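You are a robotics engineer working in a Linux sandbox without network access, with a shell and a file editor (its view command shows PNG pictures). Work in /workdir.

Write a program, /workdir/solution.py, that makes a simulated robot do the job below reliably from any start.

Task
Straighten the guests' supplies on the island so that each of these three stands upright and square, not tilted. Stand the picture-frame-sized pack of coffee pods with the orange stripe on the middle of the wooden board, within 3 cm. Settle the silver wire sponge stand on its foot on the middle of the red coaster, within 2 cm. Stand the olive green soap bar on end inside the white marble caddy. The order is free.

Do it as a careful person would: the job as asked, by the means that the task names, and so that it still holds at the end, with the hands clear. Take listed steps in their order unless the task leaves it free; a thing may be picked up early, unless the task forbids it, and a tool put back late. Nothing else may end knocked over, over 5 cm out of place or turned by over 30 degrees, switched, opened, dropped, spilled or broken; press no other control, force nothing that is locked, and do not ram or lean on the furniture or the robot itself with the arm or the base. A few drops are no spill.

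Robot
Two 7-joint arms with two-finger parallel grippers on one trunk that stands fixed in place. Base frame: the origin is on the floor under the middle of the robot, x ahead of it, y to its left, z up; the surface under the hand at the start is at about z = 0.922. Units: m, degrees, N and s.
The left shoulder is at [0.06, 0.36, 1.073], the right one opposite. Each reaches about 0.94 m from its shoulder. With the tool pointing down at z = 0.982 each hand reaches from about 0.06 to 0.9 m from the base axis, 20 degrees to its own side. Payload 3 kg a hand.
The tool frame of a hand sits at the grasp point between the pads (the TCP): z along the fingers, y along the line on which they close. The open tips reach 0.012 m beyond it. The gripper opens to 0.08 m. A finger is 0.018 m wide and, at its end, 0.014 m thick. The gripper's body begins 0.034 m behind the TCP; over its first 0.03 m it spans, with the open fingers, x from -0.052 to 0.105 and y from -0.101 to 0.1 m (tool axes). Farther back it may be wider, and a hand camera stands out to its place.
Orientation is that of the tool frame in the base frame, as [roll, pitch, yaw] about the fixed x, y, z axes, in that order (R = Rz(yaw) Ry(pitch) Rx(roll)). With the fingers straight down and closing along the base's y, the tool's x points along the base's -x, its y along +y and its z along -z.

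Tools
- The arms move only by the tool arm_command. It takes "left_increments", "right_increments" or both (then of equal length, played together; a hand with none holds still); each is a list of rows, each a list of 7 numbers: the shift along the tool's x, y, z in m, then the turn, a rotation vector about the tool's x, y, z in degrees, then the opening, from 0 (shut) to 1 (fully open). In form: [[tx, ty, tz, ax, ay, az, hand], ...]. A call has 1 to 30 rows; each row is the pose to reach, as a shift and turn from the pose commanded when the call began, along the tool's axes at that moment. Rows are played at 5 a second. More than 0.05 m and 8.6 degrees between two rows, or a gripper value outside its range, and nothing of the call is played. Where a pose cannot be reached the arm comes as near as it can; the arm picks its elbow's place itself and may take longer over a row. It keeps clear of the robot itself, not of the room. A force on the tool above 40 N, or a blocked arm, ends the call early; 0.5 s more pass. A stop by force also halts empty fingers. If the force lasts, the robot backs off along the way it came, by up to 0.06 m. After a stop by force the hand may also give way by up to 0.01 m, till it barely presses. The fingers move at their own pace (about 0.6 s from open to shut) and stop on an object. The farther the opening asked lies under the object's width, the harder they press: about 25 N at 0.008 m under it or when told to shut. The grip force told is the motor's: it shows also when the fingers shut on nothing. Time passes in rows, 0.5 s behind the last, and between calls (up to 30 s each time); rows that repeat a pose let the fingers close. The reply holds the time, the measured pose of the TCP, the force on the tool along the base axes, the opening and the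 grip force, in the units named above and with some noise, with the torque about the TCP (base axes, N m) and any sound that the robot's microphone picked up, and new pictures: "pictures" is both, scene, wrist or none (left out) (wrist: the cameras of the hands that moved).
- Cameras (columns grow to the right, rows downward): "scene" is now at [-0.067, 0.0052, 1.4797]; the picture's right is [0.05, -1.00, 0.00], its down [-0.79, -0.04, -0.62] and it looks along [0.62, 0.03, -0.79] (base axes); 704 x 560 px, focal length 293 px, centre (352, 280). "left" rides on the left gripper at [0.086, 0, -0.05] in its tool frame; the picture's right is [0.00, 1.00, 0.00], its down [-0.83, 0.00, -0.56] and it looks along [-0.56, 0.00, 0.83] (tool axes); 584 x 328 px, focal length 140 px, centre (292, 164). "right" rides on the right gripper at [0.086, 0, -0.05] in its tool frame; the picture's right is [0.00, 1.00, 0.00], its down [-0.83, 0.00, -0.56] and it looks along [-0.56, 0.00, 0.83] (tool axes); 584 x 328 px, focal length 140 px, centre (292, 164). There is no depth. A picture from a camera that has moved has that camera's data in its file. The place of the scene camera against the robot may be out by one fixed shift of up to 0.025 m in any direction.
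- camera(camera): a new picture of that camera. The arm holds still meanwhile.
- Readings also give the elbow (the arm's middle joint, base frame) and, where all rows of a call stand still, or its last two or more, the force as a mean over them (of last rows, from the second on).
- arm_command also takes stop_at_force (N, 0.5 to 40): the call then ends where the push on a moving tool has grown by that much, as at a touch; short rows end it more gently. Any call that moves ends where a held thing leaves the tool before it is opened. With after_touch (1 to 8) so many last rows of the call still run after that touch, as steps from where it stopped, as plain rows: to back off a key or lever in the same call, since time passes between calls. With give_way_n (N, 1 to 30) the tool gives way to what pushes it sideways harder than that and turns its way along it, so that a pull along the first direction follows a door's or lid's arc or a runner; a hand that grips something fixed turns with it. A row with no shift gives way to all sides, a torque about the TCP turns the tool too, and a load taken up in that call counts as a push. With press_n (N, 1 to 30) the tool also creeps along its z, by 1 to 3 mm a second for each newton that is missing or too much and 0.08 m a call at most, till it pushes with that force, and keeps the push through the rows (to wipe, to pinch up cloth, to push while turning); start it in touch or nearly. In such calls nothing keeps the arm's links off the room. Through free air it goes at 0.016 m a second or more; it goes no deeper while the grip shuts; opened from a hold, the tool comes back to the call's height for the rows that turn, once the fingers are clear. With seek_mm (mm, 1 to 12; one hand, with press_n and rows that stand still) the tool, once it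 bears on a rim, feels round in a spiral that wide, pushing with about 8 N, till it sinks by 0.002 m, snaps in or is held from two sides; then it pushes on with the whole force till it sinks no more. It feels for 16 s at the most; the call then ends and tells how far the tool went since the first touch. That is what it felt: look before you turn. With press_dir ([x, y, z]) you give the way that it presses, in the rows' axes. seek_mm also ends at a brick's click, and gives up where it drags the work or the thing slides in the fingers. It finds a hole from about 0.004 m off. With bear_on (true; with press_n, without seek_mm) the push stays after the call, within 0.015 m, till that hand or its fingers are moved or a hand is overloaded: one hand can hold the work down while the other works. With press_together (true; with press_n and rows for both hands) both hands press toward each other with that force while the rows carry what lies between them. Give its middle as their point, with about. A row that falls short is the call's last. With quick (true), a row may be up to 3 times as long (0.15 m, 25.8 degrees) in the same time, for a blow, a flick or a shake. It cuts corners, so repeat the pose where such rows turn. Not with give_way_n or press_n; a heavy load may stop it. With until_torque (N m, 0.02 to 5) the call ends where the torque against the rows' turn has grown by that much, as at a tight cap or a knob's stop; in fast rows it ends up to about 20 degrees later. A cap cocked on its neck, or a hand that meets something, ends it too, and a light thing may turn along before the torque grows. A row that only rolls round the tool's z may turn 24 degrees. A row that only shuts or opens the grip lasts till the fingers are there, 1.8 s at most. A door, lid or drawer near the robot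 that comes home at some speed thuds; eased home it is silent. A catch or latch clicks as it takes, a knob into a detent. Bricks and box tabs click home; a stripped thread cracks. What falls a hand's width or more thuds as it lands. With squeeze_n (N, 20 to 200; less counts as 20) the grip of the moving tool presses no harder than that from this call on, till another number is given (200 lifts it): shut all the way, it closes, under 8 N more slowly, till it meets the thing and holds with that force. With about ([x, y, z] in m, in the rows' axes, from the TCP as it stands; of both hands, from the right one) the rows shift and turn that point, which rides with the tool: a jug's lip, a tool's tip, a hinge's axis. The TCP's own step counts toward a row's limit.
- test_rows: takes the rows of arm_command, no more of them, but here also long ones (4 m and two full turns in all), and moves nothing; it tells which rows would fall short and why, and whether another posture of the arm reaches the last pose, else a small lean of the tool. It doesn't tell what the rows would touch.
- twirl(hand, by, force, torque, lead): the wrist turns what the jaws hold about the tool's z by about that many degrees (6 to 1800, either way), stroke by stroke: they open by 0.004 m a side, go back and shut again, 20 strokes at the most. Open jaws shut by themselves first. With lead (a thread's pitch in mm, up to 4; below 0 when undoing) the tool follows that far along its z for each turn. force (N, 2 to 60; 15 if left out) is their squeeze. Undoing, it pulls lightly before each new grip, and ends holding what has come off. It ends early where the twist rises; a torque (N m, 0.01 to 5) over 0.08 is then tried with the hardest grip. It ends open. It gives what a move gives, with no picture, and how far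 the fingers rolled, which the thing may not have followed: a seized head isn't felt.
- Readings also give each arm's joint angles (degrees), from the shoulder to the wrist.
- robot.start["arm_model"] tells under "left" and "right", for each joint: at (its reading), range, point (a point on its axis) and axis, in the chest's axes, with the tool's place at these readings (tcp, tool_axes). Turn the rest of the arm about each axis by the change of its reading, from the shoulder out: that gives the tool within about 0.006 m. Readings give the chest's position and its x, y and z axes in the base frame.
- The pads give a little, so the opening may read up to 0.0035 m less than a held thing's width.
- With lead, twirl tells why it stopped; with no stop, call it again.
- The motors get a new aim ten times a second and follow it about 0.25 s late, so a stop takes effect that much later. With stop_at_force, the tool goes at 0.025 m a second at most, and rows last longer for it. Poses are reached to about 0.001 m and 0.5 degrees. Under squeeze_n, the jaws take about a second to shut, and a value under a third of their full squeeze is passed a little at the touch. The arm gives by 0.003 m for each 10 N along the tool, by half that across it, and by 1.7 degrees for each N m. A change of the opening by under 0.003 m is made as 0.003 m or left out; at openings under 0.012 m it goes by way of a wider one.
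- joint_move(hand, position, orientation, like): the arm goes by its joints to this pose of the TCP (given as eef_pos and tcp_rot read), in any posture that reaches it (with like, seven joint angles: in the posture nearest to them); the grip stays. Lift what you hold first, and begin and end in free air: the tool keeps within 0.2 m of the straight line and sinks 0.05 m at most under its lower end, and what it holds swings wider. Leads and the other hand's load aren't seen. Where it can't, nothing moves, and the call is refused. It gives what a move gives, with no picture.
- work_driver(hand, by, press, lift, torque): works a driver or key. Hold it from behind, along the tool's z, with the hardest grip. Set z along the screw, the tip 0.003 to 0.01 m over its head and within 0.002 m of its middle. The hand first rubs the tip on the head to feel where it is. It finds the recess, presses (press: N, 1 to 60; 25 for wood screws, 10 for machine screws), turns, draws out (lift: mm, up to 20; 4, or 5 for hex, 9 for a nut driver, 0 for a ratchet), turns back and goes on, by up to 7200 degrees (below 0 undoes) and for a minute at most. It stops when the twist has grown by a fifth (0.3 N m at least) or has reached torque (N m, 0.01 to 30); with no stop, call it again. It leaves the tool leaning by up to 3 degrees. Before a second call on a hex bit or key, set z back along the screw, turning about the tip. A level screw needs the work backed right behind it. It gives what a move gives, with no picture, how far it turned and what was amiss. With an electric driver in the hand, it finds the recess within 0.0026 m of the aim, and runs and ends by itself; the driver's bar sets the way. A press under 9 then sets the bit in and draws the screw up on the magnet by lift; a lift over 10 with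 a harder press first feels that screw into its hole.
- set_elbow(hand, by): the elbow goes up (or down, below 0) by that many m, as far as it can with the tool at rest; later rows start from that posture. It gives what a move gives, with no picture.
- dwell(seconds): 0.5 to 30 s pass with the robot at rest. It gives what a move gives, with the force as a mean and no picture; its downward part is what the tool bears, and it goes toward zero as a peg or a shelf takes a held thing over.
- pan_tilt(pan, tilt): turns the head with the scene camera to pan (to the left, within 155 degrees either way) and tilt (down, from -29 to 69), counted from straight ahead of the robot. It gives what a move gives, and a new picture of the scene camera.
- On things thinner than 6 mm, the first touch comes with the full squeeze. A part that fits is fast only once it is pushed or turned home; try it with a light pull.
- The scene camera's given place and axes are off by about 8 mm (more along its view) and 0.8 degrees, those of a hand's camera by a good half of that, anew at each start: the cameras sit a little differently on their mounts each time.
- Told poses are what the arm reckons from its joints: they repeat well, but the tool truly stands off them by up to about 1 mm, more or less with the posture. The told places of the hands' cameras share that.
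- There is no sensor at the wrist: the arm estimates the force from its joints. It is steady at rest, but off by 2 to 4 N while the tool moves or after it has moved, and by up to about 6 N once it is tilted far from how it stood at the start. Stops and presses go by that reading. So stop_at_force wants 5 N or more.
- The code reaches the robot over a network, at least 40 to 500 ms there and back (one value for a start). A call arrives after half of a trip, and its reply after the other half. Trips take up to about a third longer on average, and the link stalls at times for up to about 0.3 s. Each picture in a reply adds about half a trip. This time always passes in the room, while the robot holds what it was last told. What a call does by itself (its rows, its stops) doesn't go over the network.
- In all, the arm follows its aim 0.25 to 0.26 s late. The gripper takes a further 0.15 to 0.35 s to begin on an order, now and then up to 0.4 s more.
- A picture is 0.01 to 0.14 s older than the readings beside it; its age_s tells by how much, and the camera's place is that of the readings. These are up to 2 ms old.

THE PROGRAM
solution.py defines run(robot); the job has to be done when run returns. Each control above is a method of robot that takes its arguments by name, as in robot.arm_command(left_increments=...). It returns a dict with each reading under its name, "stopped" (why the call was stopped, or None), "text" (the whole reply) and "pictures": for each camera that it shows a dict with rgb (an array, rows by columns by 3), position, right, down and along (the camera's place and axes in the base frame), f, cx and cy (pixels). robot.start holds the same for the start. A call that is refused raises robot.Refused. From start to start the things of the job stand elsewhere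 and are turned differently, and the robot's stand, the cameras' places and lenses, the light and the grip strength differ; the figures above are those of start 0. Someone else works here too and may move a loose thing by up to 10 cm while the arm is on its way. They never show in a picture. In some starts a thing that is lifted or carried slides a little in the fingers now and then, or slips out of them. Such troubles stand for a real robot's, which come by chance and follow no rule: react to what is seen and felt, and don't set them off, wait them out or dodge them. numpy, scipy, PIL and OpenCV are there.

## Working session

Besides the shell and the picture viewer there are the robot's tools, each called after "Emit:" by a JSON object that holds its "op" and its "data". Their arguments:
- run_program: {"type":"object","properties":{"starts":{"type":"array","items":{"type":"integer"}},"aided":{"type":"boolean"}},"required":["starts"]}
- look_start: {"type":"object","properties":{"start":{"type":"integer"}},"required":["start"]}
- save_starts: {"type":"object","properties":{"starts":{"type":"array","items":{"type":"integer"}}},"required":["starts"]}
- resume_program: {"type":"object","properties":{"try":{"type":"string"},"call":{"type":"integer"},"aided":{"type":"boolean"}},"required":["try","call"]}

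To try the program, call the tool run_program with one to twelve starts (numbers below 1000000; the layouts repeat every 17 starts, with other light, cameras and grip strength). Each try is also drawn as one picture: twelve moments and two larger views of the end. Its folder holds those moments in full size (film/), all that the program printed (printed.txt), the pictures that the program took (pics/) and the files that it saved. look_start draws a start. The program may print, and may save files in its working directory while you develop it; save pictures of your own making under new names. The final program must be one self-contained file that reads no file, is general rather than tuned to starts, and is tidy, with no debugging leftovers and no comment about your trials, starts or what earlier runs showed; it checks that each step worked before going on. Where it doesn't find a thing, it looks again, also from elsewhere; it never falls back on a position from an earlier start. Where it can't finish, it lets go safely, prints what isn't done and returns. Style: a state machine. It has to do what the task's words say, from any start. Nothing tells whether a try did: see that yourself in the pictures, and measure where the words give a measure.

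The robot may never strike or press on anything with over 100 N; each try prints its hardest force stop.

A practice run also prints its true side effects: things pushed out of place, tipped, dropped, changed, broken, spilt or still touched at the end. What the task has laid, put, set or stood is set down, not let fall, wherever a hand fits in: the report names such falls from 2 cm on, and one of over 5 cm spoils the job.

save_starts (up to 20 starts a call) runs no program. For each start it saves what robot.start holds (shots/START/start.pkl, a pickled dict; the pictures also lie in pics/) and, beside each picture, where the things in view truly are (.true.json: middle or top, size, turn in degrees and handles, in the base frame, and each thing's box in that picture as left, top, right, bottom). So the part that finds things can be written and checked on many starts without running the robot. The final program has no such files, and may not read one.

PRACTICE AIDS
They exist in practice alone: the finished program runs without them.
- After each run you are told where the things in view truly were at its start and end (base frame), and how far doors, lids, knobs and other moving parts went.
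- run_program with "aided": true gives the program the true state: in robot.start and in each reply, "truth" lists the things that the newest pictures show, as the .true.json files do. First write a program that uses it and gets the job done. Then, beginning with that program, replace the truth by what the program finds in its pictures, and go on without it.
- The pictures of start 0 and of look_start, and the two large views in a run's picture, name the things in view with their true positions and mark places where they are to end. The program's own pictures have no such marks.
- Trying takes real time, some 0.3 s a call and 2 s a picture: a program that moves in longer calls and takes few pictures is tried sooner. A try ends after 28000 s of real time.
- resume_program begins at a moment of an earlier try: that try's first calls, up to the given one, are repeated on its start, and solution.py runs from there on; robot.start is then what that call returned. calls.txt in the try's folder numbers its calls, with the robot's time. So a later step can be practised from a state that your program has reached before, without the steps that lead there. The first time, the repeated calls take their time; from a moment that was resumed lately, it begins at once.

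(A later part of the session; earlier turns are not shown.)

```bash
cd /workdir && cat src/a_head.py src/b_things.py
```

```text
"""Stand the pod pack on the board, the sponge stand on the coaster and the soap in the caddy.

Things are found by fitting outline models of them to the pictures of all three cameras.
A state machine (class Job) moves one thing at a time, looks again before each grip and each
set-down, and stands up whatever has fallen over.  Lengths are in metres and angles in degrees;
the shapes of the things and of the gripper are written in millimetres.
"""

import contextlib
import itertools
from collections import Counter
from dataclasses import dataclass, field, replace
from enum import Enum, auto
from functools import cached_property

import cv2
import numpy as np
from scipy import ndimage, optimize
from scipy.spatial import ConvexHull
from scipy.spatial.transform import Rotation

MM = 0.001
TABLE_Z = 0.922
TRAVEL_Z = TABLE_Z + 0.27        # an empty hand passes over everything at this height
MIDDLE_OF_WORK = (0.45, 0.08, TABLE_Z)
FULL_GAP = 0.08
EMPTY_GAP = 0.001                # jaws shut farther than this hold nothing
HANDS = ("left", "right")
CAMERAS = (*HANDS, "scene")
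X, Y, UP = np.eye(3)
FINGERS_DOWN = np.diag([-1.0, 1.0, -1.0])


# ------------------------------------------------------------------------------ geometry

def turn(axes, degrees):
    return Rotation.from_euler(axes, degrees, degrees=True).as_matrix()


def from_rotvec(radians):
    return Rotation.from_rotvec(radians).as_matrix()


def wrap(degrees, period=360.0):
    return (degrees + period / 2) % period - period / 2


def norm(vectors):
    return np.linalg.norm(vectors, axis=-1)


def unit(vectors):
    return vectors / (norm(vectors)[..., None] + 1e-12)


def ramp(values, zero, one):
    return np.clip((values - zero) / (one - zero), 0, 1)


def grid(*axes):
    """All combinations of the given values, one to a row."""
    return np.stack(np.meshgrid(*axes, indexing="ij"), -1).reshape(-1, len(axes))


def divide(path, count):
    """Points that cut a line of straight pieces into so many equal parts."""
    path = np.array(path, float)
    along = np.r_[0, np.cumsum(norm(np.diff(path, axis=0)))]
    return np.column_stack([np.interp(np.linspace(0, along[-1], count + 1), along, column) for column in path.T])


class Pose:
    """A rigid frame with origin p and axes R (as columns), or an array of such frames."""

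    def __init__(self, p=(0, 0, 0), R=np.eye(3)):
        p, R = np.asarray(p, float), np.asarray(R, float)
        shape = np.broadcast_shapes(p.shape[:-1], R.shape[:-2])
        self.p = np.broadcast_to(p, (*shape, 3)).copy()
        self.R = np.broadcast_to(R, (*shape, 3, 3)).copy()

    @staticmethod
    def join(poses):
        poses = list(poses)
        return Pose(np.concatenate([pose.p.reshape(-1, 3) for pose in poses]),
                    np.concatenate([pose.R.reshape(-1, 3, 3) for pose in poses]))

    def __len__(self):
        return len(self.p)

    def __getitem__(self, index):
        return Pose(self.p[index], self.R[index])

    def __matmul__(self, other):
        return Pose(self.p + (self.R @ other.p[..., None])[..., 0], self.R @ other.R)

    def __call__(self, points):
        """Points given in this frame (or in each of these frames), in the parent frame."""
        points = np.asarray(points)
        origin = self.p if points.ndim == 1 else self.p[..., None, :]
        return points @ self.R.swapaxes(-1, -2) + origin

    def inverse(self):
        return Pose(R=self.R.swapaxes(-1, -2)) @ Pose(-self.p)

    def raised(self, by):
        return Pose(self.p + np.multiply.outer(by, UP), self.R)

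    def backed(self, by):
        return self @ Pose(-by * UP)

    def at_least(self, z):
        return self.raised(np.maximum(z - self.p[..., 2], 0))

    def angle_to(self, other):
        return np.degrees(np.arccos(np.clip(((self.R * other.R).sum((-1, -2)) - 1) / 2, -1, 1)))

    @property
    def yaw(self):
        R = self.R
        return np.degrees(np.arctan2(R[..., 1, 0] - R[..., 0, 1], R[..., 0, 0] + R[..., 1, 1]))

    @property
    def tilt(self):
        return np.degrees(np.arccos(np.clip(self.R[..., 2, 2], -1, 1)))


def tool_pose(x, y, z, heading, pitch=0.0):
    """Fingers down, with the hand camera looking toward the heading."""
    return Pose([x, y, z], turn("z", heading) @ turn("y", pitch) @ FINGERS_DOWN)


def looking_at(point, x, y, z=TRAVEL_Z + 0.02):
    """The tool at the given place, with the point in clear sight of its camera."""
    way = point - (x, y, z)
    slope = np.degrees(np.arctan2(norm(way[:2]) + 0.086, 0.05 - way[2]))
    return tool_pose(x, y, z, np.degrees(np.arctan2(way[1], way[0])), np.clip(25 - slope, -35, 15))


def box_distance(points, boxes):
    """Signed distance from each point to the nearest of some boxes (low corner, high corner)."""
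    nearest = np.inf
    for low, high in boxes:
        beyond = np.maximum(low - points, points - high)
        nearest = np.minimum(nearest, norm(np.maximum(beyond, 0)) + np.minimum(beyond.max(-1), 0))
    return nearest


# ------------------------------------------------------------------------------ the things
#
# A thing's frame lies under its middle when it stands upright.  What it looks like is a table of
# marks, each a short piece of edge or a spot of colour: its point, its direction, two planes, its
# colour (-1 for an edge), its weight for an eye in front of just one plane and of both, and its
# toll.  Evidence under the toll counts against a pose; common colours have a high one.

COLOURS = {"red": 0.3, "orange": 0.3, "olive": 0.3, "dark": 0.6, "grey": 0.8, "wiry": 0.6, "wood": 0.9}
EDGE_TOLL = 0.18
ALL_ROUND = (0, 0, 0, 1)
MARK_STEP = 12.0
STOPPERS = ((-21, -17, 99), (-52, 14, 115))          # the tips of the two that stand in the caddy


def mark(point, direction=X, planes=(ALL_ROUND,) * 2, colour=None, weights=(0, 1)):
    index = list(COLOURS).index(colour) if colour else -1
    return [*point, *direction, *planes[0], *planes[1], index, *weights, COLOURS.get(colour, EDGE_TOLL)]


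def mark_weights(marks, eyes):
    first, second = (np.float32(eyes) @ marks[:, k:k + 3].T + marks[:, k + 3] > 0 for k in (6, 10))
    return (first ^ second) * marks[:, 15] + (first & second) * marks[:, 16]


def wire(path, step=MARK_STEP, **look):
    """Marks along a line."""
    ends = divide(path, round(norm(np.diff(path, axis=0)).sum() / step))
    return [mark((a + b) / 2, unit(b - a), **look) for a, b in zip(ends, ends[1:])]


def paint(triangle, plane, colour, step=MARK_STEP):
    """Spots of colour spread evenly over a triangle."""
    sides = triangle[1:] - triangle[0]
    count = round(norm(np.cross(*sides)) / (2 * step) ** 2)
    parts = np.outer(np.arange(count) + 0.4, (0.7549, 0.5698)) % 1
    parts = np.where(parts.sum(1, keepdims=True) > 1, 1 - parts, parts)
    return [mark(point, planes=(plane, plane), colour=colour) for point in triangle[0] + parts @ sides]


def solid(points, colour=None, stands_out=False, step=MARK_STEP):
    """Marks of a convex body; if it stands out, its colour is not expected just around it."""
    hull, marks = ConvexHull(points), []
    for face, (corners, plane) in enumerate(zip(hull.points[hull.simplices], hull.equations)):
        if colour:
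            marks += paint(corners, plane, colour, step)
        for corner, neighbour in enumerate(hull.neighbors[face]):
            ends, beside = np.delete(corners, corner, 0), hull.equations[neighbour]
            flatness = plane[:3] @ beside[:3]
            if neighbour > face and flatness < 0.999:
                marks += wire(ends, step, planes=(plane, beside), weights=(1, 0.5 * (flatness < 0.5)))
                if stands_out:
                    marks += wire(ends + 7 * unit(plane[:3] + beside[:3]), step, planes=(plane, beside),
                                  colour=colour, weights=(-0.5, 0))
    return marks


def block(x0, x1, y0, y1, z0, z1):
    return grid([x0, x1], [y0, y1], [z0, z1]).astype(float)


def ring(middle, radius, across=Y):
    angles = np.linspace(0, 2 * np.pi, 13)
    return middle + radius * (np.outer(np.cos(angles), X) + np.outer(np.sin(angles), across))


def slab(x, y, height, corner):
    return np.r_[block(-x, x, corner - y, y - corner, 0, height), block(corner - x, x - corner, -y, y, 0, height)]


def pack_marks():
    front, not_behind = ((0, -1, 0, 10),) * 2, ((0, -1, 0, 30),) * 2
    marks = solid(block(-69, 69, 23.5, 26, 0, 164))
    marks += wire([(-69, 23.5, 143.5), (69, 23.5, 143.5)], planes=front)
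    for z, colour in ((157, "orange"), (149, "orange"), (127, "grey")):
        marks += wire([(-66, 23.5, z), (66, 23.5, z)], 6, planes=front, colour=colour)
    for x, z in grid([-28, 28], [35, 90]):
        marks += wire(ring((x, 0, z), 14, UP), 8, planes=not_behind, colour="dark")
    return marks


def stand_marks():
    wires = [[(x, 8.5, z), (x, 36.5, z)] for x in (-38, 34) for z in (53, 109)]
    for y in (8.5, 36.5):
        wires += [[(x, y, 54), (x, y, 178)] for x in (-38, -2, 34)]
        wires += [[(-35, y, z), (31, y, z)] for z in (53, 80, 107, 133.5, 160, 183)]
    marks = solid(np.r_[ring((12.5, -12, 6), 18.5), ring((12.5, -12, 62), 18.5)], step=6)
    marks += solid(np.r_[ring((12.5, -12, 1), 26), ring((12.5, -12, 7), 22)], step=8)
    for path in wires:
        marks += wire(path) + wire(path, 24, colour="wiry")
    return marks


def soap_marks():
    points = np.r_[slab(30.5, 13.7, 82, 5) + 5 * UP, block(-25.5, 25.5, -8.7, 8.7, 0, 92)]
    return solid(points, "olive", stands_out=True, step=10)


def caddy_marks():
    across = np.linspace(-1, 1, 9)
    rim = np.array([*[(80 * x, -48, 58 + 22 * x * x) for x in across],
                    *[(-80 * x, 48, 126 - 15 * x * x) for x in across], (-80, -48, 80)])
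    feet = np.array([(-80, -48, 0), (80, -48, 0), (80, 48, 0), (-80, 48, 0)], float)
    tops = feet + np.outer([80, 80, 111, 111], UP)
    walls = [(0, -1, 0, -48), (1, 0, 0, -80), (0, 1, 0, -48), (-1, 0, 0, -80)]
    marks = wire(rim, 18) + wire(rim * (74 / 80, 42 / 48, 1), 18)
    for x, y, top in STOPPERS:
        marks += wire([(x, y, top - 35), (x, y, top - 23)], 1, planes=((0, -0.7, 0.7, -70),) * 2,
                      colour="dark", weights=(0, 2))
    for k, wall in enumerate(walls):
        lower = 20 * UP * (k == 0)
        marks += wire([feet[k], feet[k - 3]], planes=(wall, wall))
        marks += wire([feet[k], tops[k]], planes=(wall, walls[k - 1]), weights=(1, 0.5))
        marks += paint(np.array([feet[k], feet[k - 3], tops[k] - lower]), wall, "grey")
        marks += paint(np.array([tops[k - 3] - lower, tops[k] - lower, feet[k - 3]]), wall, "grey")
    return marks


def boxes_mm(*spans):
    return np.array([block(*span)[[0, -1]] for span in spans]) * MM


def filled(box, step, inset=0.0):
    halves = np.maximum((box[1] - box[0]) / 2 - inset, 0)
    return box.mean(0) + grid(*[np.linspace(-half, half, int(np.ceil(2 * half / step)) + 1) for half in halves])


@dataclass(eq=False)
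class Thing:
    name: str
    marks: list
    boxes: np.ndarray            # cover it, for collision checks
    least_fit: float             # score for each view's worth of marks, to count as seen
    period: float = 360          # it looks the same when turned by this much
    opaque: slice = field(default_factory=lambda: slice(None))   # the boxes that hide what is behind
    holds: tuple = ()            # point, turn of the jaws from its y axis, width there, extra cost
    squeeze: float = 40
    sag: float = 0               # room to leave under it on the way, lest it drag if it slides in the fingers
    base: tuple = (0, 0, 0)      # the point that goes on the middle of its spot
    corners: np.ndarray = None   # points that span it; those of its boxes unless given

    def __post_init__(self):
        self.marks = np.random.default_rng(0).permutation(np.array(self.marks, np.float32))
        self.marks[:, [0, 1, 2, 9, 13]] *= MM
        self.marks[:, 15:17] /= mark_weights(self.marks, np.array([[0.15, -0.3, 0.35]])).clip(0).mean()
        if self.corners is None:
            self.corners = np.concatenate([grid(*box.T) for box in self.boxes])
        self.middle = (self.corners.min(0) + self.corners.max(0)) / 2
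        self.skin = np.concatenate([filled(box, 0.03) for box in self.boxes])
        self.bulk = np.reshape([point for box in self.boxes[self.opaque]
                                for point in filled(box, 0.012, 0.006)], (-1, 3))

    def rests(self):
        """The ways in which it can lie or stand on a level top."""
        hull = ConvexHull(self.corners)
        normals, face = np.unique(hull.equations[:, :3].round(3), axis=0, return_inverse=True)
        a, b, c = hull.points[hull.simplices.T]
        areas = np.bincount(face, norm(np.cross(b - a, c - a)))
        return [Rotation.align_vectors(-UP, normal)[0].as_matrix() for normal in normals[areas > areas.max() / 8]]

    def unsunk(self, poses):
        """The poses, raised where they would reach into the top."""
        return poses.raised(np.maximum(TABLE_Z - poses(self.corners)[..., 2].min(-1), 0))

    def tipping_up(self, place):
        """The motion, step by step, that tips it upright about its lowest corner."""
        pivot = min(place(self.corners), key=lambda corner: corner[2])
        swing = Rotation.align_vectors(UP, place.R[:, 2])[0].as_rotvec()
        return Pose(pivot, from_rotvec(np.outer(np.linspace(0, 1, 13), swing))) @ Pose(-pivot)


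PACK = Thing("pack of pods", pack_marks(), least_fit=0.12, squeeze=20, sag=0.038,
             boxes=boxes_mm((-69, 69, 23.5, 26, 0, 164), (-66, 66, -26, 24, 0, 125)),
             holds=(((0, 24.8, 142), 0, 2.5, 0),))
STAND = Thing("sponge stand", stand_marks(), least_fit=0.085, opaque=slice(1, 3),
              sag=0.044, base=(0.009, -0.008, 0),
              corners=MM * np.r_[ring((12.5, -12, 0), 26), ring((12.5, -12, 62), 18.5),
                                 block(-39, 35, 7, 38, 51, 184)],
              boxes=boxes_mm((-39.5, 35.5, 6.5, 38.5, 49, 185), (-6, 31, -30.5, 6.5, 0, 62),
                             (-13, 38, -23, -1, 0, 5), (2, 23, -38, 14, 0, 5)),
              holds=(((-2, 22.5, 157), 0, 32, 0), ((-2, 22.5, 163), 0, 32, 1.5),
                     ((31, 22.5, 160), 0, 32, 3), ((-35, 22.5, 160), 0, 32, 3),
                     ((-2, 31, 109), 90, 75, 8), ((-2, 36.5, 150), 90, 75, 14),
                     ((12.5, -12, 38), 90, 38, 4), ((12.5, -7, 18), 90, 38, 6),
                     *[((12.5, -12, 30), heading, 38, 5) for heading in (30, 60, 120, 150)]))
SOAP = Thing("soap bar", soap_marks(), boxes_mm((-31, 31, -14, 14, 0, 92)), least_fit=0.15, period=180,
             holds=(((0, 0, 80), 0, 28, 1), ((12, 0, 68), 0, 28, 0), ((-12, 0, 68), 0, 28, 0),
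                    ((18, 0, 80), 0, 28, 3), ((-18, 0, 80), 0, 28, 3),
                    ((0, 5, 62), 90, 62, 3), ((0, -5, 62), 90, 62, 3)))
SOAP_TURNED_OVER = Pose(2 * SOAP.middle, turn("x", 180))
BOARD = Thing("wooden board", solid(slab(170, 110, 22, 8)), boxes_mm((-170, 170, -110, 110, 0, 22)),
              least_fit=0.2, period=180, opaque=slice(0))
COASTER = Thing("coaster", solid(slab(34, 34, 5, 5), "red", stands_out=True, step=8),
                boxes_mm((-34, 34, -34, 34, 0, 5)), least_fit=0.12, period=90, opaque=slice(0))
CADDY = Thing("caddy", caddy_marks(), least_fit=0.14, opaque=slice(1, None), boxes=boxes_mm(
    (-80, 80, -48, 48, 0, 7), (-80, 80, 42, 48, 0, 125),
    (-50, 50, -48, -42, 0, 64), (-80, -50, -48, -42, 0, 78), (50, 80, -48, -42, 0, 78),
    *[(x, x + 6, y, y + 24, 0, 102 + y / 3) for x in (-80, 74) for y in range(-48, 48, 24)],
    *[(x - r, x + r, y - r, y + r, 0, top - under) for x, y, top in STOPPERS for r, under in ((6, 0), (13, 20))]))
THINGS = (COASTER, SOAP, PACK, CADDY, BOARD, STAND)
TASKS = {PACK: (BOARD, (0, 0, 0.022)), SOAP: (CADDY, (0.028, 0, 0.007)), STAND: (COASTER, (0, 0, 0.005))}
```

```bash
cd /workdir && cat src/e_rig.py src/f_plan.py
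```

```text
# ------------------------------------------------------------------------------ the robot

def gripper_balls(gap):
    """The gripper and wrist as balls (x, y, z, radius) in the tool frame."""
    half = gap / MM / 2
    finger = [(x, half + 7, z, 6.5) for x in (-4, 4) for z in (6, -3)]
    finger += [(0, half + 13, -14, 9), (0, half + 17, -28, 11), (0, 90, -48, 12)]
    balls = [(x, side * y, z, radius) for x, y, z, radius in finger for side in (-1, 1)]
    balls += [(0, y, z, 21) for y in range(-80, 81, 20) for z in (-57, -88)]
    balls += [(x, y, -44, 10) for x in (-18, 18) for y in (-14, 0, 14)]
    balls += [(-37, 0, -64, 19), (90, 0, -64, 20), (65, 0, -78, 10), (45, 0, -86, 10),
              (0, -60, -132, 30), (0, 0, -140, 47), (0, 0, -180, 47)]
    return np.array(balls) * MM


class Arm:
    """Kinematics of one arm, for arrays of postures or poses."""

    LINK_RADIUS = 0.062

    def __init__(self, model, chest):
        self.at = np.array(model["at"])
        self.limits = np.array(model["range"])
        self.points = chest(model["point"])
        self.axes = unit(np.array(model["axis"]) @ chest.R.T)
        self.tool = chest @ Pose(model["tcp"], np.array(model["tool_axes"]).T)
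        self.sense = np.sign(self.axes[0, 2])

    def forward(self, angles):
        """Tool poses, and the points and axes of the joints."""
        link, points, axes = Pose(), [], []
        for point, axis, change in zip(self.points, self.axes, np.radians(angles - self.at).T):
            R = from_rotvec(np.multiply.outer(change, axis))
            link = link @ Pose(point - R @ point, R)
            points.append(link(point))
            axes.append(link.R @ axis)
        return link @ self.tool, np.stack(points, -2), np.stack(axes, -2)

    def bearing(self, poses):
        reach = poses(-0.2 * UP) - self.points[0]
        return np.degrees(np.arctan2(reach[..., 1], reach[..., 0]))

    def solve(self, poses):
        """Elbow-up joint angles for the poses, and how many degrees each stays off the limits."""
        angles = np.tile([0.0, -10, 0, 115, 0, 80, 0], (len(poses), 1))
        bearing, middle = self.bearing(poses), self.limits[6].mean()
        angles[:, 0] = self.sense * bearing
        angles[:, 6] = self.sense * (bearing - (poses @ Pose(R=FINGERS_DOWN)).yaw)
        ease = np.array([1, 1, 0.15, 1, 1, 1, 1])
        for _ in range(16):
            tool, points, axes = self.forward(angles)
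            twist = Rotation.from_matrix(poses.R @ tool.R.swapaxes(1, 2)).as_rotvec()
            error = np.hstack([poses.p - tool.p, 0.3 * twist])
            J = np.dstack([np.cross(axes, tool.p[:, None] - points), 0.3 * axes]) * ease[:, None]
            step = J @ np.linalg.solve(J.swapaxes(1, 2) @ J + 4e-4 * np.eye(6), error[..., None])
            angles += np.clip(np.degrees(step[..., 0]) * ease, -20, 20)
            angles[:, 3] = np.maximum(angles[:, 3], 30)
        angles[:, 6] = middle + wrap(angles[:, 6] - middle)
        room = np.minimum(angles - self.limits[:, 0], self.limits[:, 1] - angles)
        room[:, 3] = np.minimum(2 * room[:, 3], angles[:, 3] - 42)   # a stretched elbow hangs low
        room[:, 6] -= 5
        return angles, np.where(norm(error) < 0.002, room.min(1), -90.0)

    def links(self, angles):
        """Middles of balls that cover the arm from the shoulder to the wrist."""
        tool, points, axes = self.forward(angles)
        shoulder, _, upper, elbow, wrist = np.moveaxis(points, -2, 0)[:5]
        forearm, across = self.sense * axes[..., 4, :], self.sense * axes[..., 5, :]
        balls = [shoulder + part * (upper - shoulder) for part in (0, 0.3, 0.6, 0.9)]
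        balls += [elbow + aside * axes[..., 3, :] for aside in (-0.06, 0, 0.06)]
        balls += [wrist - back * forearm + aside * across for back, aside in
                  ((0.35, 0), (0.28, 0), (0.21, 0.01), (0.14, 0.05), (0.07, 0.075), (0, 0.07), (0, 0))]
        return np.stack(balls + [tool(-back * UP) for back in (0.18, 0.24)], -2)

    def headings(self, poses):
        """The poses' headings, counted on through the range of the last joint."""
        rough = self.bearing(poses) - self.sense * self.solve(poses)[0][:, 6]
        return rough + wrap((poses @ Pose(R=FINGERS_DOWN)).yaw - rough)

    def sweep(self, start, end, parts):
        """Tool axes on the way between two poses, going the way round that the wrist allows."""
        first, last = self.headings(Pose.join([start, end]))
        if start.angle_to(end) < 30:
            last = first + wrap(last - first)
        leans = [Rotation.from_matrix(turn("z", -heading) @ pose.R @ FINGERS_DOWN).as_rotvec()
                 @ turn("z", heading).T for heading, pose in ((first, start), (last, end))]
        lean = from_rotvec(leans[0] + np.multiply.outer(parts, leans[1] - leans[0]))
        return lean @ turn("z", (first + parts * (last - first))[:, None]) @ FINGERS_DOWN


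def paced(path, step, degrees, share=(0, 1)):
    """Rows along a share of a path, easing in and out, none longer than the given steps."""
    spans = np.maximum(norm(np.diff(path.p, axis=0)) / step, path[:-1].angle_to(path[1:]) / degrees)
    along = np.r_[0, np.cumsum(spans + 1e-6)]
    first, last = np.multiply(share, along[-1])
    count = int(np.ceil(last - first)) + 2
    speed = np.minimum(np.minimum(np.arange(count), np.arange(count)[::-1]) + 1, 3)
    index = np.interp(first + np.cumsum(speed) / speed.sum() * (last - first), along, np.arange(len(path)))
    low = np.minimum(index.astype(int), len(path) - 2)
    change, part = path[low].inverse() @ path[low + 1], (index - low)[:, None]
    return path[low] @ Pose(change.p * part,
                            from_rotvec(Rotation.from_matrix(change.R).as_rotvec() * part))


class Rig:
    """The robot's controls, in terms of poses in the base frame."""

    def __init__(self, robot):
        self.robot, self.reading = robot, robot.start
        chest = Pose(robot.start["chest position"], np.array(robot.start["chest axes"]).T)
        self.arms = {hand: Arm(robot.start["arm_model"][hand], chest) for hand in HANDS}
        self.asked_gap = {hand: self.gap(hand) for hand in HANDS}
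        self.mounts = {camera: Pose() for camera in CAMERAS}

    def pose(self, hand):
        return Pose(self.reading[f"{hand}_eef_pos"], turn("xyz", self.reading[f"{hand}_tcp_rot"]))

    def gap(self, hand):
        return self.reading[f"{hand}_opening"]

    def rows(self, hand, poses):
        steps = self.pose(hand).inverse() @ poses
        turns = Rotation.from_matrix(steps.R).as_rotvec(degrees=True)
        opening = np.full(len(poses), np.clip(self.asked_gap[hand] / FULL_GAP, 0, 1))
        return {f"{hand}_increments": np.column_stack([steps.p, turns, opening]).tolist()}

    def is_at(self, hand, pose):
        return norm(self.pose(hand).p - pose.p) < 0.008 and self.pose(hand).angle_to(pose) < 3

    def play(self, paths, step, degrees=7.0, **options):
        """Follow a path of close poses with one hand or with both; True if the hands arrived."""
        calls = max(len(paced(path, step, degrees)) for path in paths.values()) // 26 + 1
        for call in range(calls):
            legs = {hand: paced(path, step, degrees, (call / calls, (call + 1) / calls))
                    for hand, path in paths.items()}
            index, rows = np.arange(max(map(len, legs.values())) + 1), {}
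            for hand, leg in legs.items():
                rows |= self.rows(hand, leg[np.minimum(index, len(leg) - 1)])
            self.reading = self.robot.arm_command(**rows, **options)
            if self.reading["stopped"] or not all(self.is_at(hand, leg[-1]) for hand, leg in legs.items()):
                return False
        return True

    def line(self, hand, *targets):
        """Close poses on straight lines from where the hand is through the targets."""
        stops, parts = [self.pose(hand), *targets], np.linspace(0, 1, 13)
        return Pose.join(Pose(a.p + np.outer(parts, b.p - a.p), self.arms[hand].sweep(a, b, parts))
                         for a, b in zip(stops, stops[1:]))

    def move(self, hand, *targets, step=0.015, **options):
        return self.play({hand: self.line(hand, *targets)}, step, **options)

    def travel(self, **targets):
        """Take empty hands over the top of everything to their targets; True if they arrived."""
        for hand in targets:
            if self.pose(hand).p[2] < TRAVEL_Z - 0.01:
                self.move(hand, self.pose(hand).at_least(TRAVEL_Z), step=0.035)
            self.unwind(hand, beyond=90)
        if any(self.pose(hand).p[2] < TRAVEL_Z - 0.05 for hand in targets):
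            return False
        return self.play({hand: self.line(hand, target.at_least(TRAVEL_Z))
                          for hand, target in targets.items()}, 0.04)

    def unwind(self, hand, beyond):
        """Bring a raised arm back to its plain elbow-up posture, if a joint is off that by so many degrees."""
        pose = self.pose(hand).at_least(TRAVEL_Z + 0.05)
        poses = Pose.join([pose, *[tool_pose(*pose.p, heading) for heading in range(0, 360, 90)]])
        postures, room = self.arms[hand].solve(poses)
        k = np.minimum(room, 10).argmax()
        if abs(postures[k] - self.reading[f"{hand}_joint angles"]).max() < beyond:
            return
        self.move(hand, pose, step=0.035)
        if self.pose(hand).p[2] > TRAVEL_Z - 0.05:
            orientation = Rotation.from_matrix(poses.R[k]).as_euler("xyz", degrees=True)
            with contextlib.suppress(self.robot.Refused):
                self.reading = self.robot.joint_move(hand=hand, position=pose.p.tolist(),
                                                     orientation=orientation.tolist(), like=postures[k].tolist())

    def set_gap(self, hand, gap, **options):
        self.asked_gap[hand] = gap
        self.reading = self.robot.arm_command(**self.rows(hand, Pose.join([self.pose(hand)] * 3)), **options)

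    def body(self, camera):
        """Balls that cover what this camera may see of the robot."""
        balls = []
        for hand, arm in self.arms.items():
            links = arm.links(np.array(self.reading[f"{hand}_joint angles"]))
            gripper = gripper_balls(self.gap(hand))
            if hand == camera:
                links, gripper = links[:10], gripper[gripper[:, 2] > -0.04]
            balls += [(*arm.points[1], 0.1)] + [(*middle, arm.LINK_RADIUS) for middle in links]
            balls += list(np.column_stack([self.pose(hand)(gripper[:, :3]), gripper[:, 3] + 0.003]))
        return np.array(balls)

    def look(self, cameras=CAMERAS):
        return [View(camera, self.robot.camera(camera=camera)["pictures"][camera], self)
                for camera in cameras]


# ------------------------------------------------------------------------------ planning

CARRY_HEIGHT = 0.03              # of a carried thing over the bare top
CLUTTER_HEIGHT = 0.035           # of the towels and other low things on the top
CARRY_MARGIN = 0.018             # between the carried thing, or the gripper, and any other thing
FALLEN_TILT = 60
MOST_LEAN = 66                   # of the hand, from straight down
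STAND_OFF = 0.06                 # the hand comes in and goes out along its fingers for this far
LEANS = sorted([*range(-60, 61, 10), -90, 90, -125, 125], key=abs)      # of the hand against the thing


@dataclass
class Plan:
    thing: Thing
    hand: str
    grasp: Pose                  # the tool in the thing's frame
    width: float                 # of the thing between the pads
    start: Pose                  # of the thing
    goal: Pose
    final: bool                  # False for a stop on the bare top, to take a new grip
    cost: float
    gap: float                   # of the jaws on the way in
    roll: float                  # of the jaws on the way in; they turn the thing square as they shut


@dataclass
class Clasp:
    """A way to stand up the pack when it lies flat, too wide for the jaws: pressed between both hands."""

    track: Pose                  # of the pack, from lying to standing
    grips: dict                  # each hand's tool in the pack's frame


def open_gap(width):
    return min(width + 0.034, FULL_GAP)


def release_gap(width):
    return min(width + 0.009, FULL_GAP)


def clearance(points, radii, places):
    """Least distance from each set of balls to the things at their places, up to 0.1 m."""
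    distance = np.full(points.shape[:-1], 0.1 + np.max(radii))
    for thing, place in places.items():
        local = (points - place.p) @ place.R
        near = (abs(local - thing.middle) < thing.corners.max(0) - thing.middle + distance[..., None]).all(-1)
        distance[near] = np.minimum(distance[near], box_distance(local[near], thing.boxes))
    return (distance - radii).min(-1)


def posture_cost(arm, tools, gap, others, least_free):
    """How awkward each tool pose is; infinite if it is out of reach or hits something."""
    cost = np.full(len(tools), np.inf)
    balls = gripper_balls(gap)
    middles = tools(balls[:, :3])
    lowest = (middles[..., 2] - balls[:, 3]).min(-1)
    off_trunk = np.min([(norm((middles - arm.points[0] * (1, side, 1))[..., :2]) - balls[:, 3]).min(-1) - keep
                        for side, keep in ((1, 0.1), (-1, 0.16))], 0)        # its own shoulder and the other
    index = np.flatnonzero((tools.tilt > 180 - MOST_LEAN) & (lowest > TABLE_Z + 0.001) & (off_trunk > 0))
    way_in = (tools, tools.backed(STAND_OFF / 2), tools.backed(STAND_OFF), tools.backed(STAND_OFF).raised(0.05))
    free = np.min([clearance(poses[index](balls[:, :3]), balls[:, 3], others) for poses in way_in], 0)
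    index, free = index[free > least_free], free[free > least_free]
    if len(index):
        angles, room = arm.solve(tools[index])
        room = np.minimum(room, arm.solve(tools[index].backed(STAND_OFF).at_least(TRAVEL_Z))[1] + 5)
        links = arm.links(angles)[:, 4:]
        arm_free = np.minimum(clearance(links, 0, others), links[..., 2].min(-1) - TABLE_Z) - arm.LINK_RADIUS
        cost[index] = np.where((room > 4) & (arm_free > 0.01),
                               6 * ramp(free, 0.025, 0) ** 2 + 3 * ramp(room, 35, 0) ** 2
                               + 3 * ramp(arm_free, 0.035, 0) + (180 - tools[index].tilt) / 40, np.inf)
    return cost + 3 * ramp(off_trunk, 0.1, 0) ** 2


def grasps(thing):
    """For each hold of the thing: its width, its cost, and the tool poses that leave the thing untouched."""
    for point, heading, width, cost in thing.holds:
        angles = grid([heading, heading + 180], LEANS)
        poses = Pose(np.array(point) * MM, turn("ZY", angles) @ FINGERS_DOWN)
        balls = gripper_balls(open_gap(width * MM))
        if poses := poses[clearance(poses(balls[:, :3]), balls[:, 3], {thing: Pose()}) > 0.002]:
            yield width * MM, cost, poses


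def side_grips(side):
    """Tool poses with the shut fingers just beside the pack, and the whole gripper on that side of its middle."""
    angles = grid(range(-75, 76, 15), side * np.array([20, 30, 40]), range(0, 360, 90))
    poses, balls = Pose((side * 0.088, 0, 0.08), turn("XYZ", angles) @ FINGERS_DOWN).backed(0.008), gripper_balls(0)
    middles = poses(balls[:, :3])
    own_side = (side * middles[..., 0] - balls[:, 3]).min(-1) > 0.025
    return poses[own_side & (clearance(middles, balls[:, 3], {PACK: Pose()}) > 0.008)]


class Planner:
    """Chooses hand, grip, goal and route for a thing."""

    def __init__(self, rig, scene):
        self.rig, self.scene = rig, scene
        self.failures = []                           # hands and tool poses that did not work out

    def others(self, *things):
        return {other: place for other, place in (self.scene.places | self.scene.lost).items()
                if other not in things and place is not None}

    def final_goals(self, thing):
        """The poses in which the thing stands square at its spot."""
        support, spot = TASKS[thing]
        quarters = turn("z", np.arange(0, 360, 90)[:, None])
        goals = self.scene.places[support] @ Pose(spot, quarters) @ Pose(-np.array(thing.base))
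        if thing is SOAP:
            return goals[1::2]                       # beside the stoppers it fits only crosswise
        if thing is PACK:
            return goals[goals.R[:, 0, 1] > 0.3]     # its front stays toward the robot
        return goals

    def room_for(self, thing, points):
        """How far each point is from the other things, from the clutter and from the top's edge."""
        return np.minimum(self.scene.room(points), clearance(points[:, None], 0.1, self.others(thing)) + 0.1)

    def stopovers(self, thing, axes):
        """Poses with the given axes on free spots of the top nearby."""
        middle, offsets = self.scene.middle(thing), (thing.corners - thing.middle) @ axes[0].T
        spots = around(middle, 0.3, 0.05)
        spots = spots[self.room_for(thing, spots) > min(norm(offsets[:, :2]).max() + 0.02, 0.095)]
        spots = spots[np.argsort(1.2 * norm((spots - middle)[:, :2]) + norm(spots - MIDDLE_OF_WORK))[:8]]
        return Pose.join([Pose(spots[:, None] - axes @ thing.middle, axes).raised(-offsets[:, 2].min())])

    def handiest(self, thing, goals):
        """Of some lying poses, those from which the thing is easiest to stand up."""
        cost = np.full(len(goals), np.inf)
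        for hand, (width, extra, poses) in itertools.product(HANDS, grasps(thing)):
            a, b = grid(np.flatnonzero(poses.tilt > 180 - MOST_LEAN), np.arange(len(goals))).T
            np.minimum.at(cost, b, extra + self.awkwardness(hand, goals[b] @ poses[a], open_gap(width), thing))
        return goals[cost < cost.min(initial=np.inf) + 3]

    def stages(self, thing, held, secure):
        """Starts and goals for the next move, from the most useful to the least, and the cost of each detour."""
        place, all_round = self.scene.places[thing], turn("z", np.arange(0, 360, 30)[:, None])
        if secure and TASKS[thing][0] in self.scene.places:
            yield place, self.final_goals(thing), 0
        standing = self.stopovers(thing, all_round @ turn("z", place.yaw))
        yield place, standing, 30
        if place.tilt > FALLEN_TILT:
            rest = max(thing.rests(), key=lambda rest: rest[2] @ place.R[2])
            lying = self.stopovers(thing, all_round @ rest)
            elsewhere = (norm(lying.p - place.p) > 0.04) | (lying.angle_to(place) > 40)
            yield place, self.handiest(thing, lying if held else lying[elsewhere]), 40
        if thing is SOAP and not held:
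            yield place @ SOAP_TURNED_OVER, standing, 100

    def awkwardness(self, hand, tools, gap, thing, least_free=0.001):
        cost = posture_cost(self.rig.arms[hand], tools, gap, self.others(thing), least_free)
        failed = sum((norm(tools.p - pose.p) < 0.02) & (tools.angle_to(pose) < 25)
                     for its_hand, pose in self.failures if its_hand == hand)
        return np.where(failed < 3, cost + 4 * failed, np.inf)

    def ways_in(self, hand, thing, tools, width):
        """For each tool pose: the cost, gap and roll of the best way to get the jaws there."""
        wide, narrow = open_gap(width), release_gap(width + 0.002)
        ways = np.array([(0, wide, 0, MM), (4, narrow, 0, MM), (4, wide, 20, MM), (4, wide, -20, MM),
                         (12, narrow, 0, -5 * MM)])          # the last may brush a neighbour
        ways = ways[(ways[:, 2] == 0) | (width < 0.04)]      # rolled jaws would wedge a wide thing by its edges
        costs = np.array([extra + self.awkwardness(hand, tools @ Pose(R=turn("x", roll)), gap, thing, free)
                          for extra, gap, roll, free in ways])
        return np.column_stack([costs.min(0), ways[costs.argmin(0), 1:3]])

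    def options(self, thing, start, goals, final, held):
        """The best plan for each hand and hold."""
        free = clearance(goals(thing.skin), 0, self.others(thing, TASKS[thing][0]))
        goal_cost = np.where(free > 0.004, 4 * ramp(free, 0.04, 0) ** 2, np.inf)
        goal_cost += goals.angle_to(start) / 200 + (30 if held else 3) * norm(goals.p - start.p) * (not final)
        choices = ([(held.hand, (held.width, 0, Pose.join([held.grasp])))] if held
                   else itertools.product(HANDS, grasps(thing)))
        for hand, (width, extra, poses) in choices:
            ways = np.zeros((1, 3)) if held else self.ways_in(hand, thing, start @ poses, width)
            a, b = grid(np.flatnonzero(np.isfinite(ways[:, 0])), np.flatnonzero(np.isfinite(goal_cost))).T
            cost = self.awkwardness(hand, goals[b] @ poses[a], release_gap(width), thing)
            cost += extra + ways[a, 0] + goal_cost[b]
            if np.isfinite(cost).any():
                k = cost.argmin()
                yield Plan(thing, hand, poses[a[k]], width, start, goals[b[k]], final, cost[k], *ways[a[k], 1:])

    def plan(self, thing, held=None, secure=True):
        """The least awkward way to take the thing to its spot or, failing that, to a free one; or None."""
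        for start, goals, detour in self.stages(thing, held, secure):
            for plan in sorted(self.options(thing, start, goals, not detour, held), key=lambda plan: plan.cost):
                if (route := self.route(plan)) is not None:
                    lift = route.p[:, 2].max() - (plan.goal @ plan.grasp).p[2]
                    return replace(plan, cost=plan.cost + 60 * lift + detour)
        return None

    def clasp(self):
        """The least awkward way for both hands to stand up the pack on level ground nearby; or None."""
        place, middle, others = self.scene.places[PACK], self.scene.middle(PACK), self.others(PACK)
        axes, clasps = (PACK.tipping_up(place) @ place).R, {}
        choices = {hand: side_grips(side * np.sign(place.R[1, 0])) for hand, side in zip(HANDS, (1, -1))}
        for spot in around(middle, 0.12, 0.04):
            outline = Pose(spot, axes[-1])(PACK.corners + 0.012 * np.sign(PACK.corners))
            ground = self.scene.ground(PACK, outline)
            aloft = Pose(np.linspace(middle, spot, len(axes)) - axes @ PACK.middle, axes)
            aloft = aloft.raised(TABLE_Z + CLUTTER_HEIGHT - aloft(PACK.corners)[..., 2].min(-1))
            free = min(clearance(aloft(PACK.skin), 0, others).min(), self.scene.room(outline).min())
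            if np.ptp(ground) > 0 or free < 0.005:
                continue
            track = Pose.join([place, aloft, Pose(spot, axes[-1]).at_least(ground[0] - MM)])
            costs = {hand: sum(self.awkwardness(hand, pose @ grips, 0, PACK) for pose in track[::7])
                     for hand, grips in choices.items()}
            cost = sum(map(min, costs.values())) + 20 * norm(spot - middle)
            if np.isfinite(cost):
                clasps[cost] = Clasp(track, {hand: choices[hand][costs[hand].argmin()] for hand in HANDS})
        return clasps[min(clasps)] if clasps else None

    def route(self, plan):
        """Tool poses that take the thing over its goal, round other things rather than over them."""
        thing, arm, others = plan.thing, self.rig.arms[plan.hand], self.others(plan.thing)
        tool, parts = plan.start @ plan.grasp, np.linspace(0, 1, 33)
        ends = np.array([plan.start(thing.middle), plan.goal(thing.middle)]) * (1, 1, 0)
        legs = [0 * X]
        if norm(ends[1] - ends[0]) > 0.08:
            legs += list(0.13 * turn("z", plan.goal.yaw + np.arange(0, 360, 60)[:, None]) @ X)
        routes = []
        for span in ((0, 0.8), (0.3, 0.6)):
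            axes = arm.sweep(tool, plan.goal @ plan.grasp, ramp(parts, *span)) @ plan.grasp.R.T
            for first, last in itertools.product(legs, legs):
                middles = divide([ends[0], ends[0] + first, ends[1] + last, ends[1]], len(parts) - 1)
                for _ in range(3):
                    middles[1:-1] = (middles[:-2] + middles[1:-1] + middles[2:]) / 3
                routes.append(self.lifted(plan, Pose(middles - axes @ thing.middle, axes), others))
        for _, path in sorted(routes, key=lambda route: route[0])[:30]:
            angles, room = arm.solve(path)
            if room.min() > 0 and clearance(arm.links(angles), arm.LINK_RADIUS, others).min() > 0.005:
                return Pose.join([tool, path])
        return None

    def lifted(self, plan, track, others):
        """The cost of carrying the thing along a track, and the tool's path just high enough for it."""
        thing, balls = plan.thing, gripper_balls(plan.width)
        track = track.raised(TABLE_Z - track(thing.corners)[..., 2].min(-1))
        steps = norm(np.diff(track.p[:, :2], axis=0)) + track[:-1].angle_to(track[1:]) / 1000
        along = np.r_[0, np.cumsum(steps)]
        margin = np.minimum(CARRY_MARGIN, 0.005 + 0.15 * np.minimum(along, along[-1] - along))
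        sagging = track.raised(-np.maximum(thing.sag - margin, 0.003))
        points = np.hstack([sagging(thing.skin), track(plan.grasp(balls[:, :3]))])
        radii = np.r_[np.zeros(len(thing.skin)), balls[:, 3]]
        room = self.scene.room(track(thing.corners)).min(-1)
        height = np.where(room > 0, max(CARRY_HEIGHT, thing.sag), CLUTTER_HEIGHT + CARRY_MARGIN)
        blocked = np.arange(len(track))
        while len(blocked):
            lack = margin[blocked] - clearance(points[blocked] + height[blocked, None, None] * UP, radii, others)
            blocked = blocked[lack > 0]
            height[blocked] += lack[lack > 0] + 0.004
        height = (height - 1.5 * np.maximum(abs(along[:, None] - along) - 0.015, 0)).max(1)
        cost = steps @ (1 + 20 * height + 4 * ramp(room, 0.08, 0))[1:] + 15 * height.max()
        return cost, track.raised(height) @ plan.grasp
```

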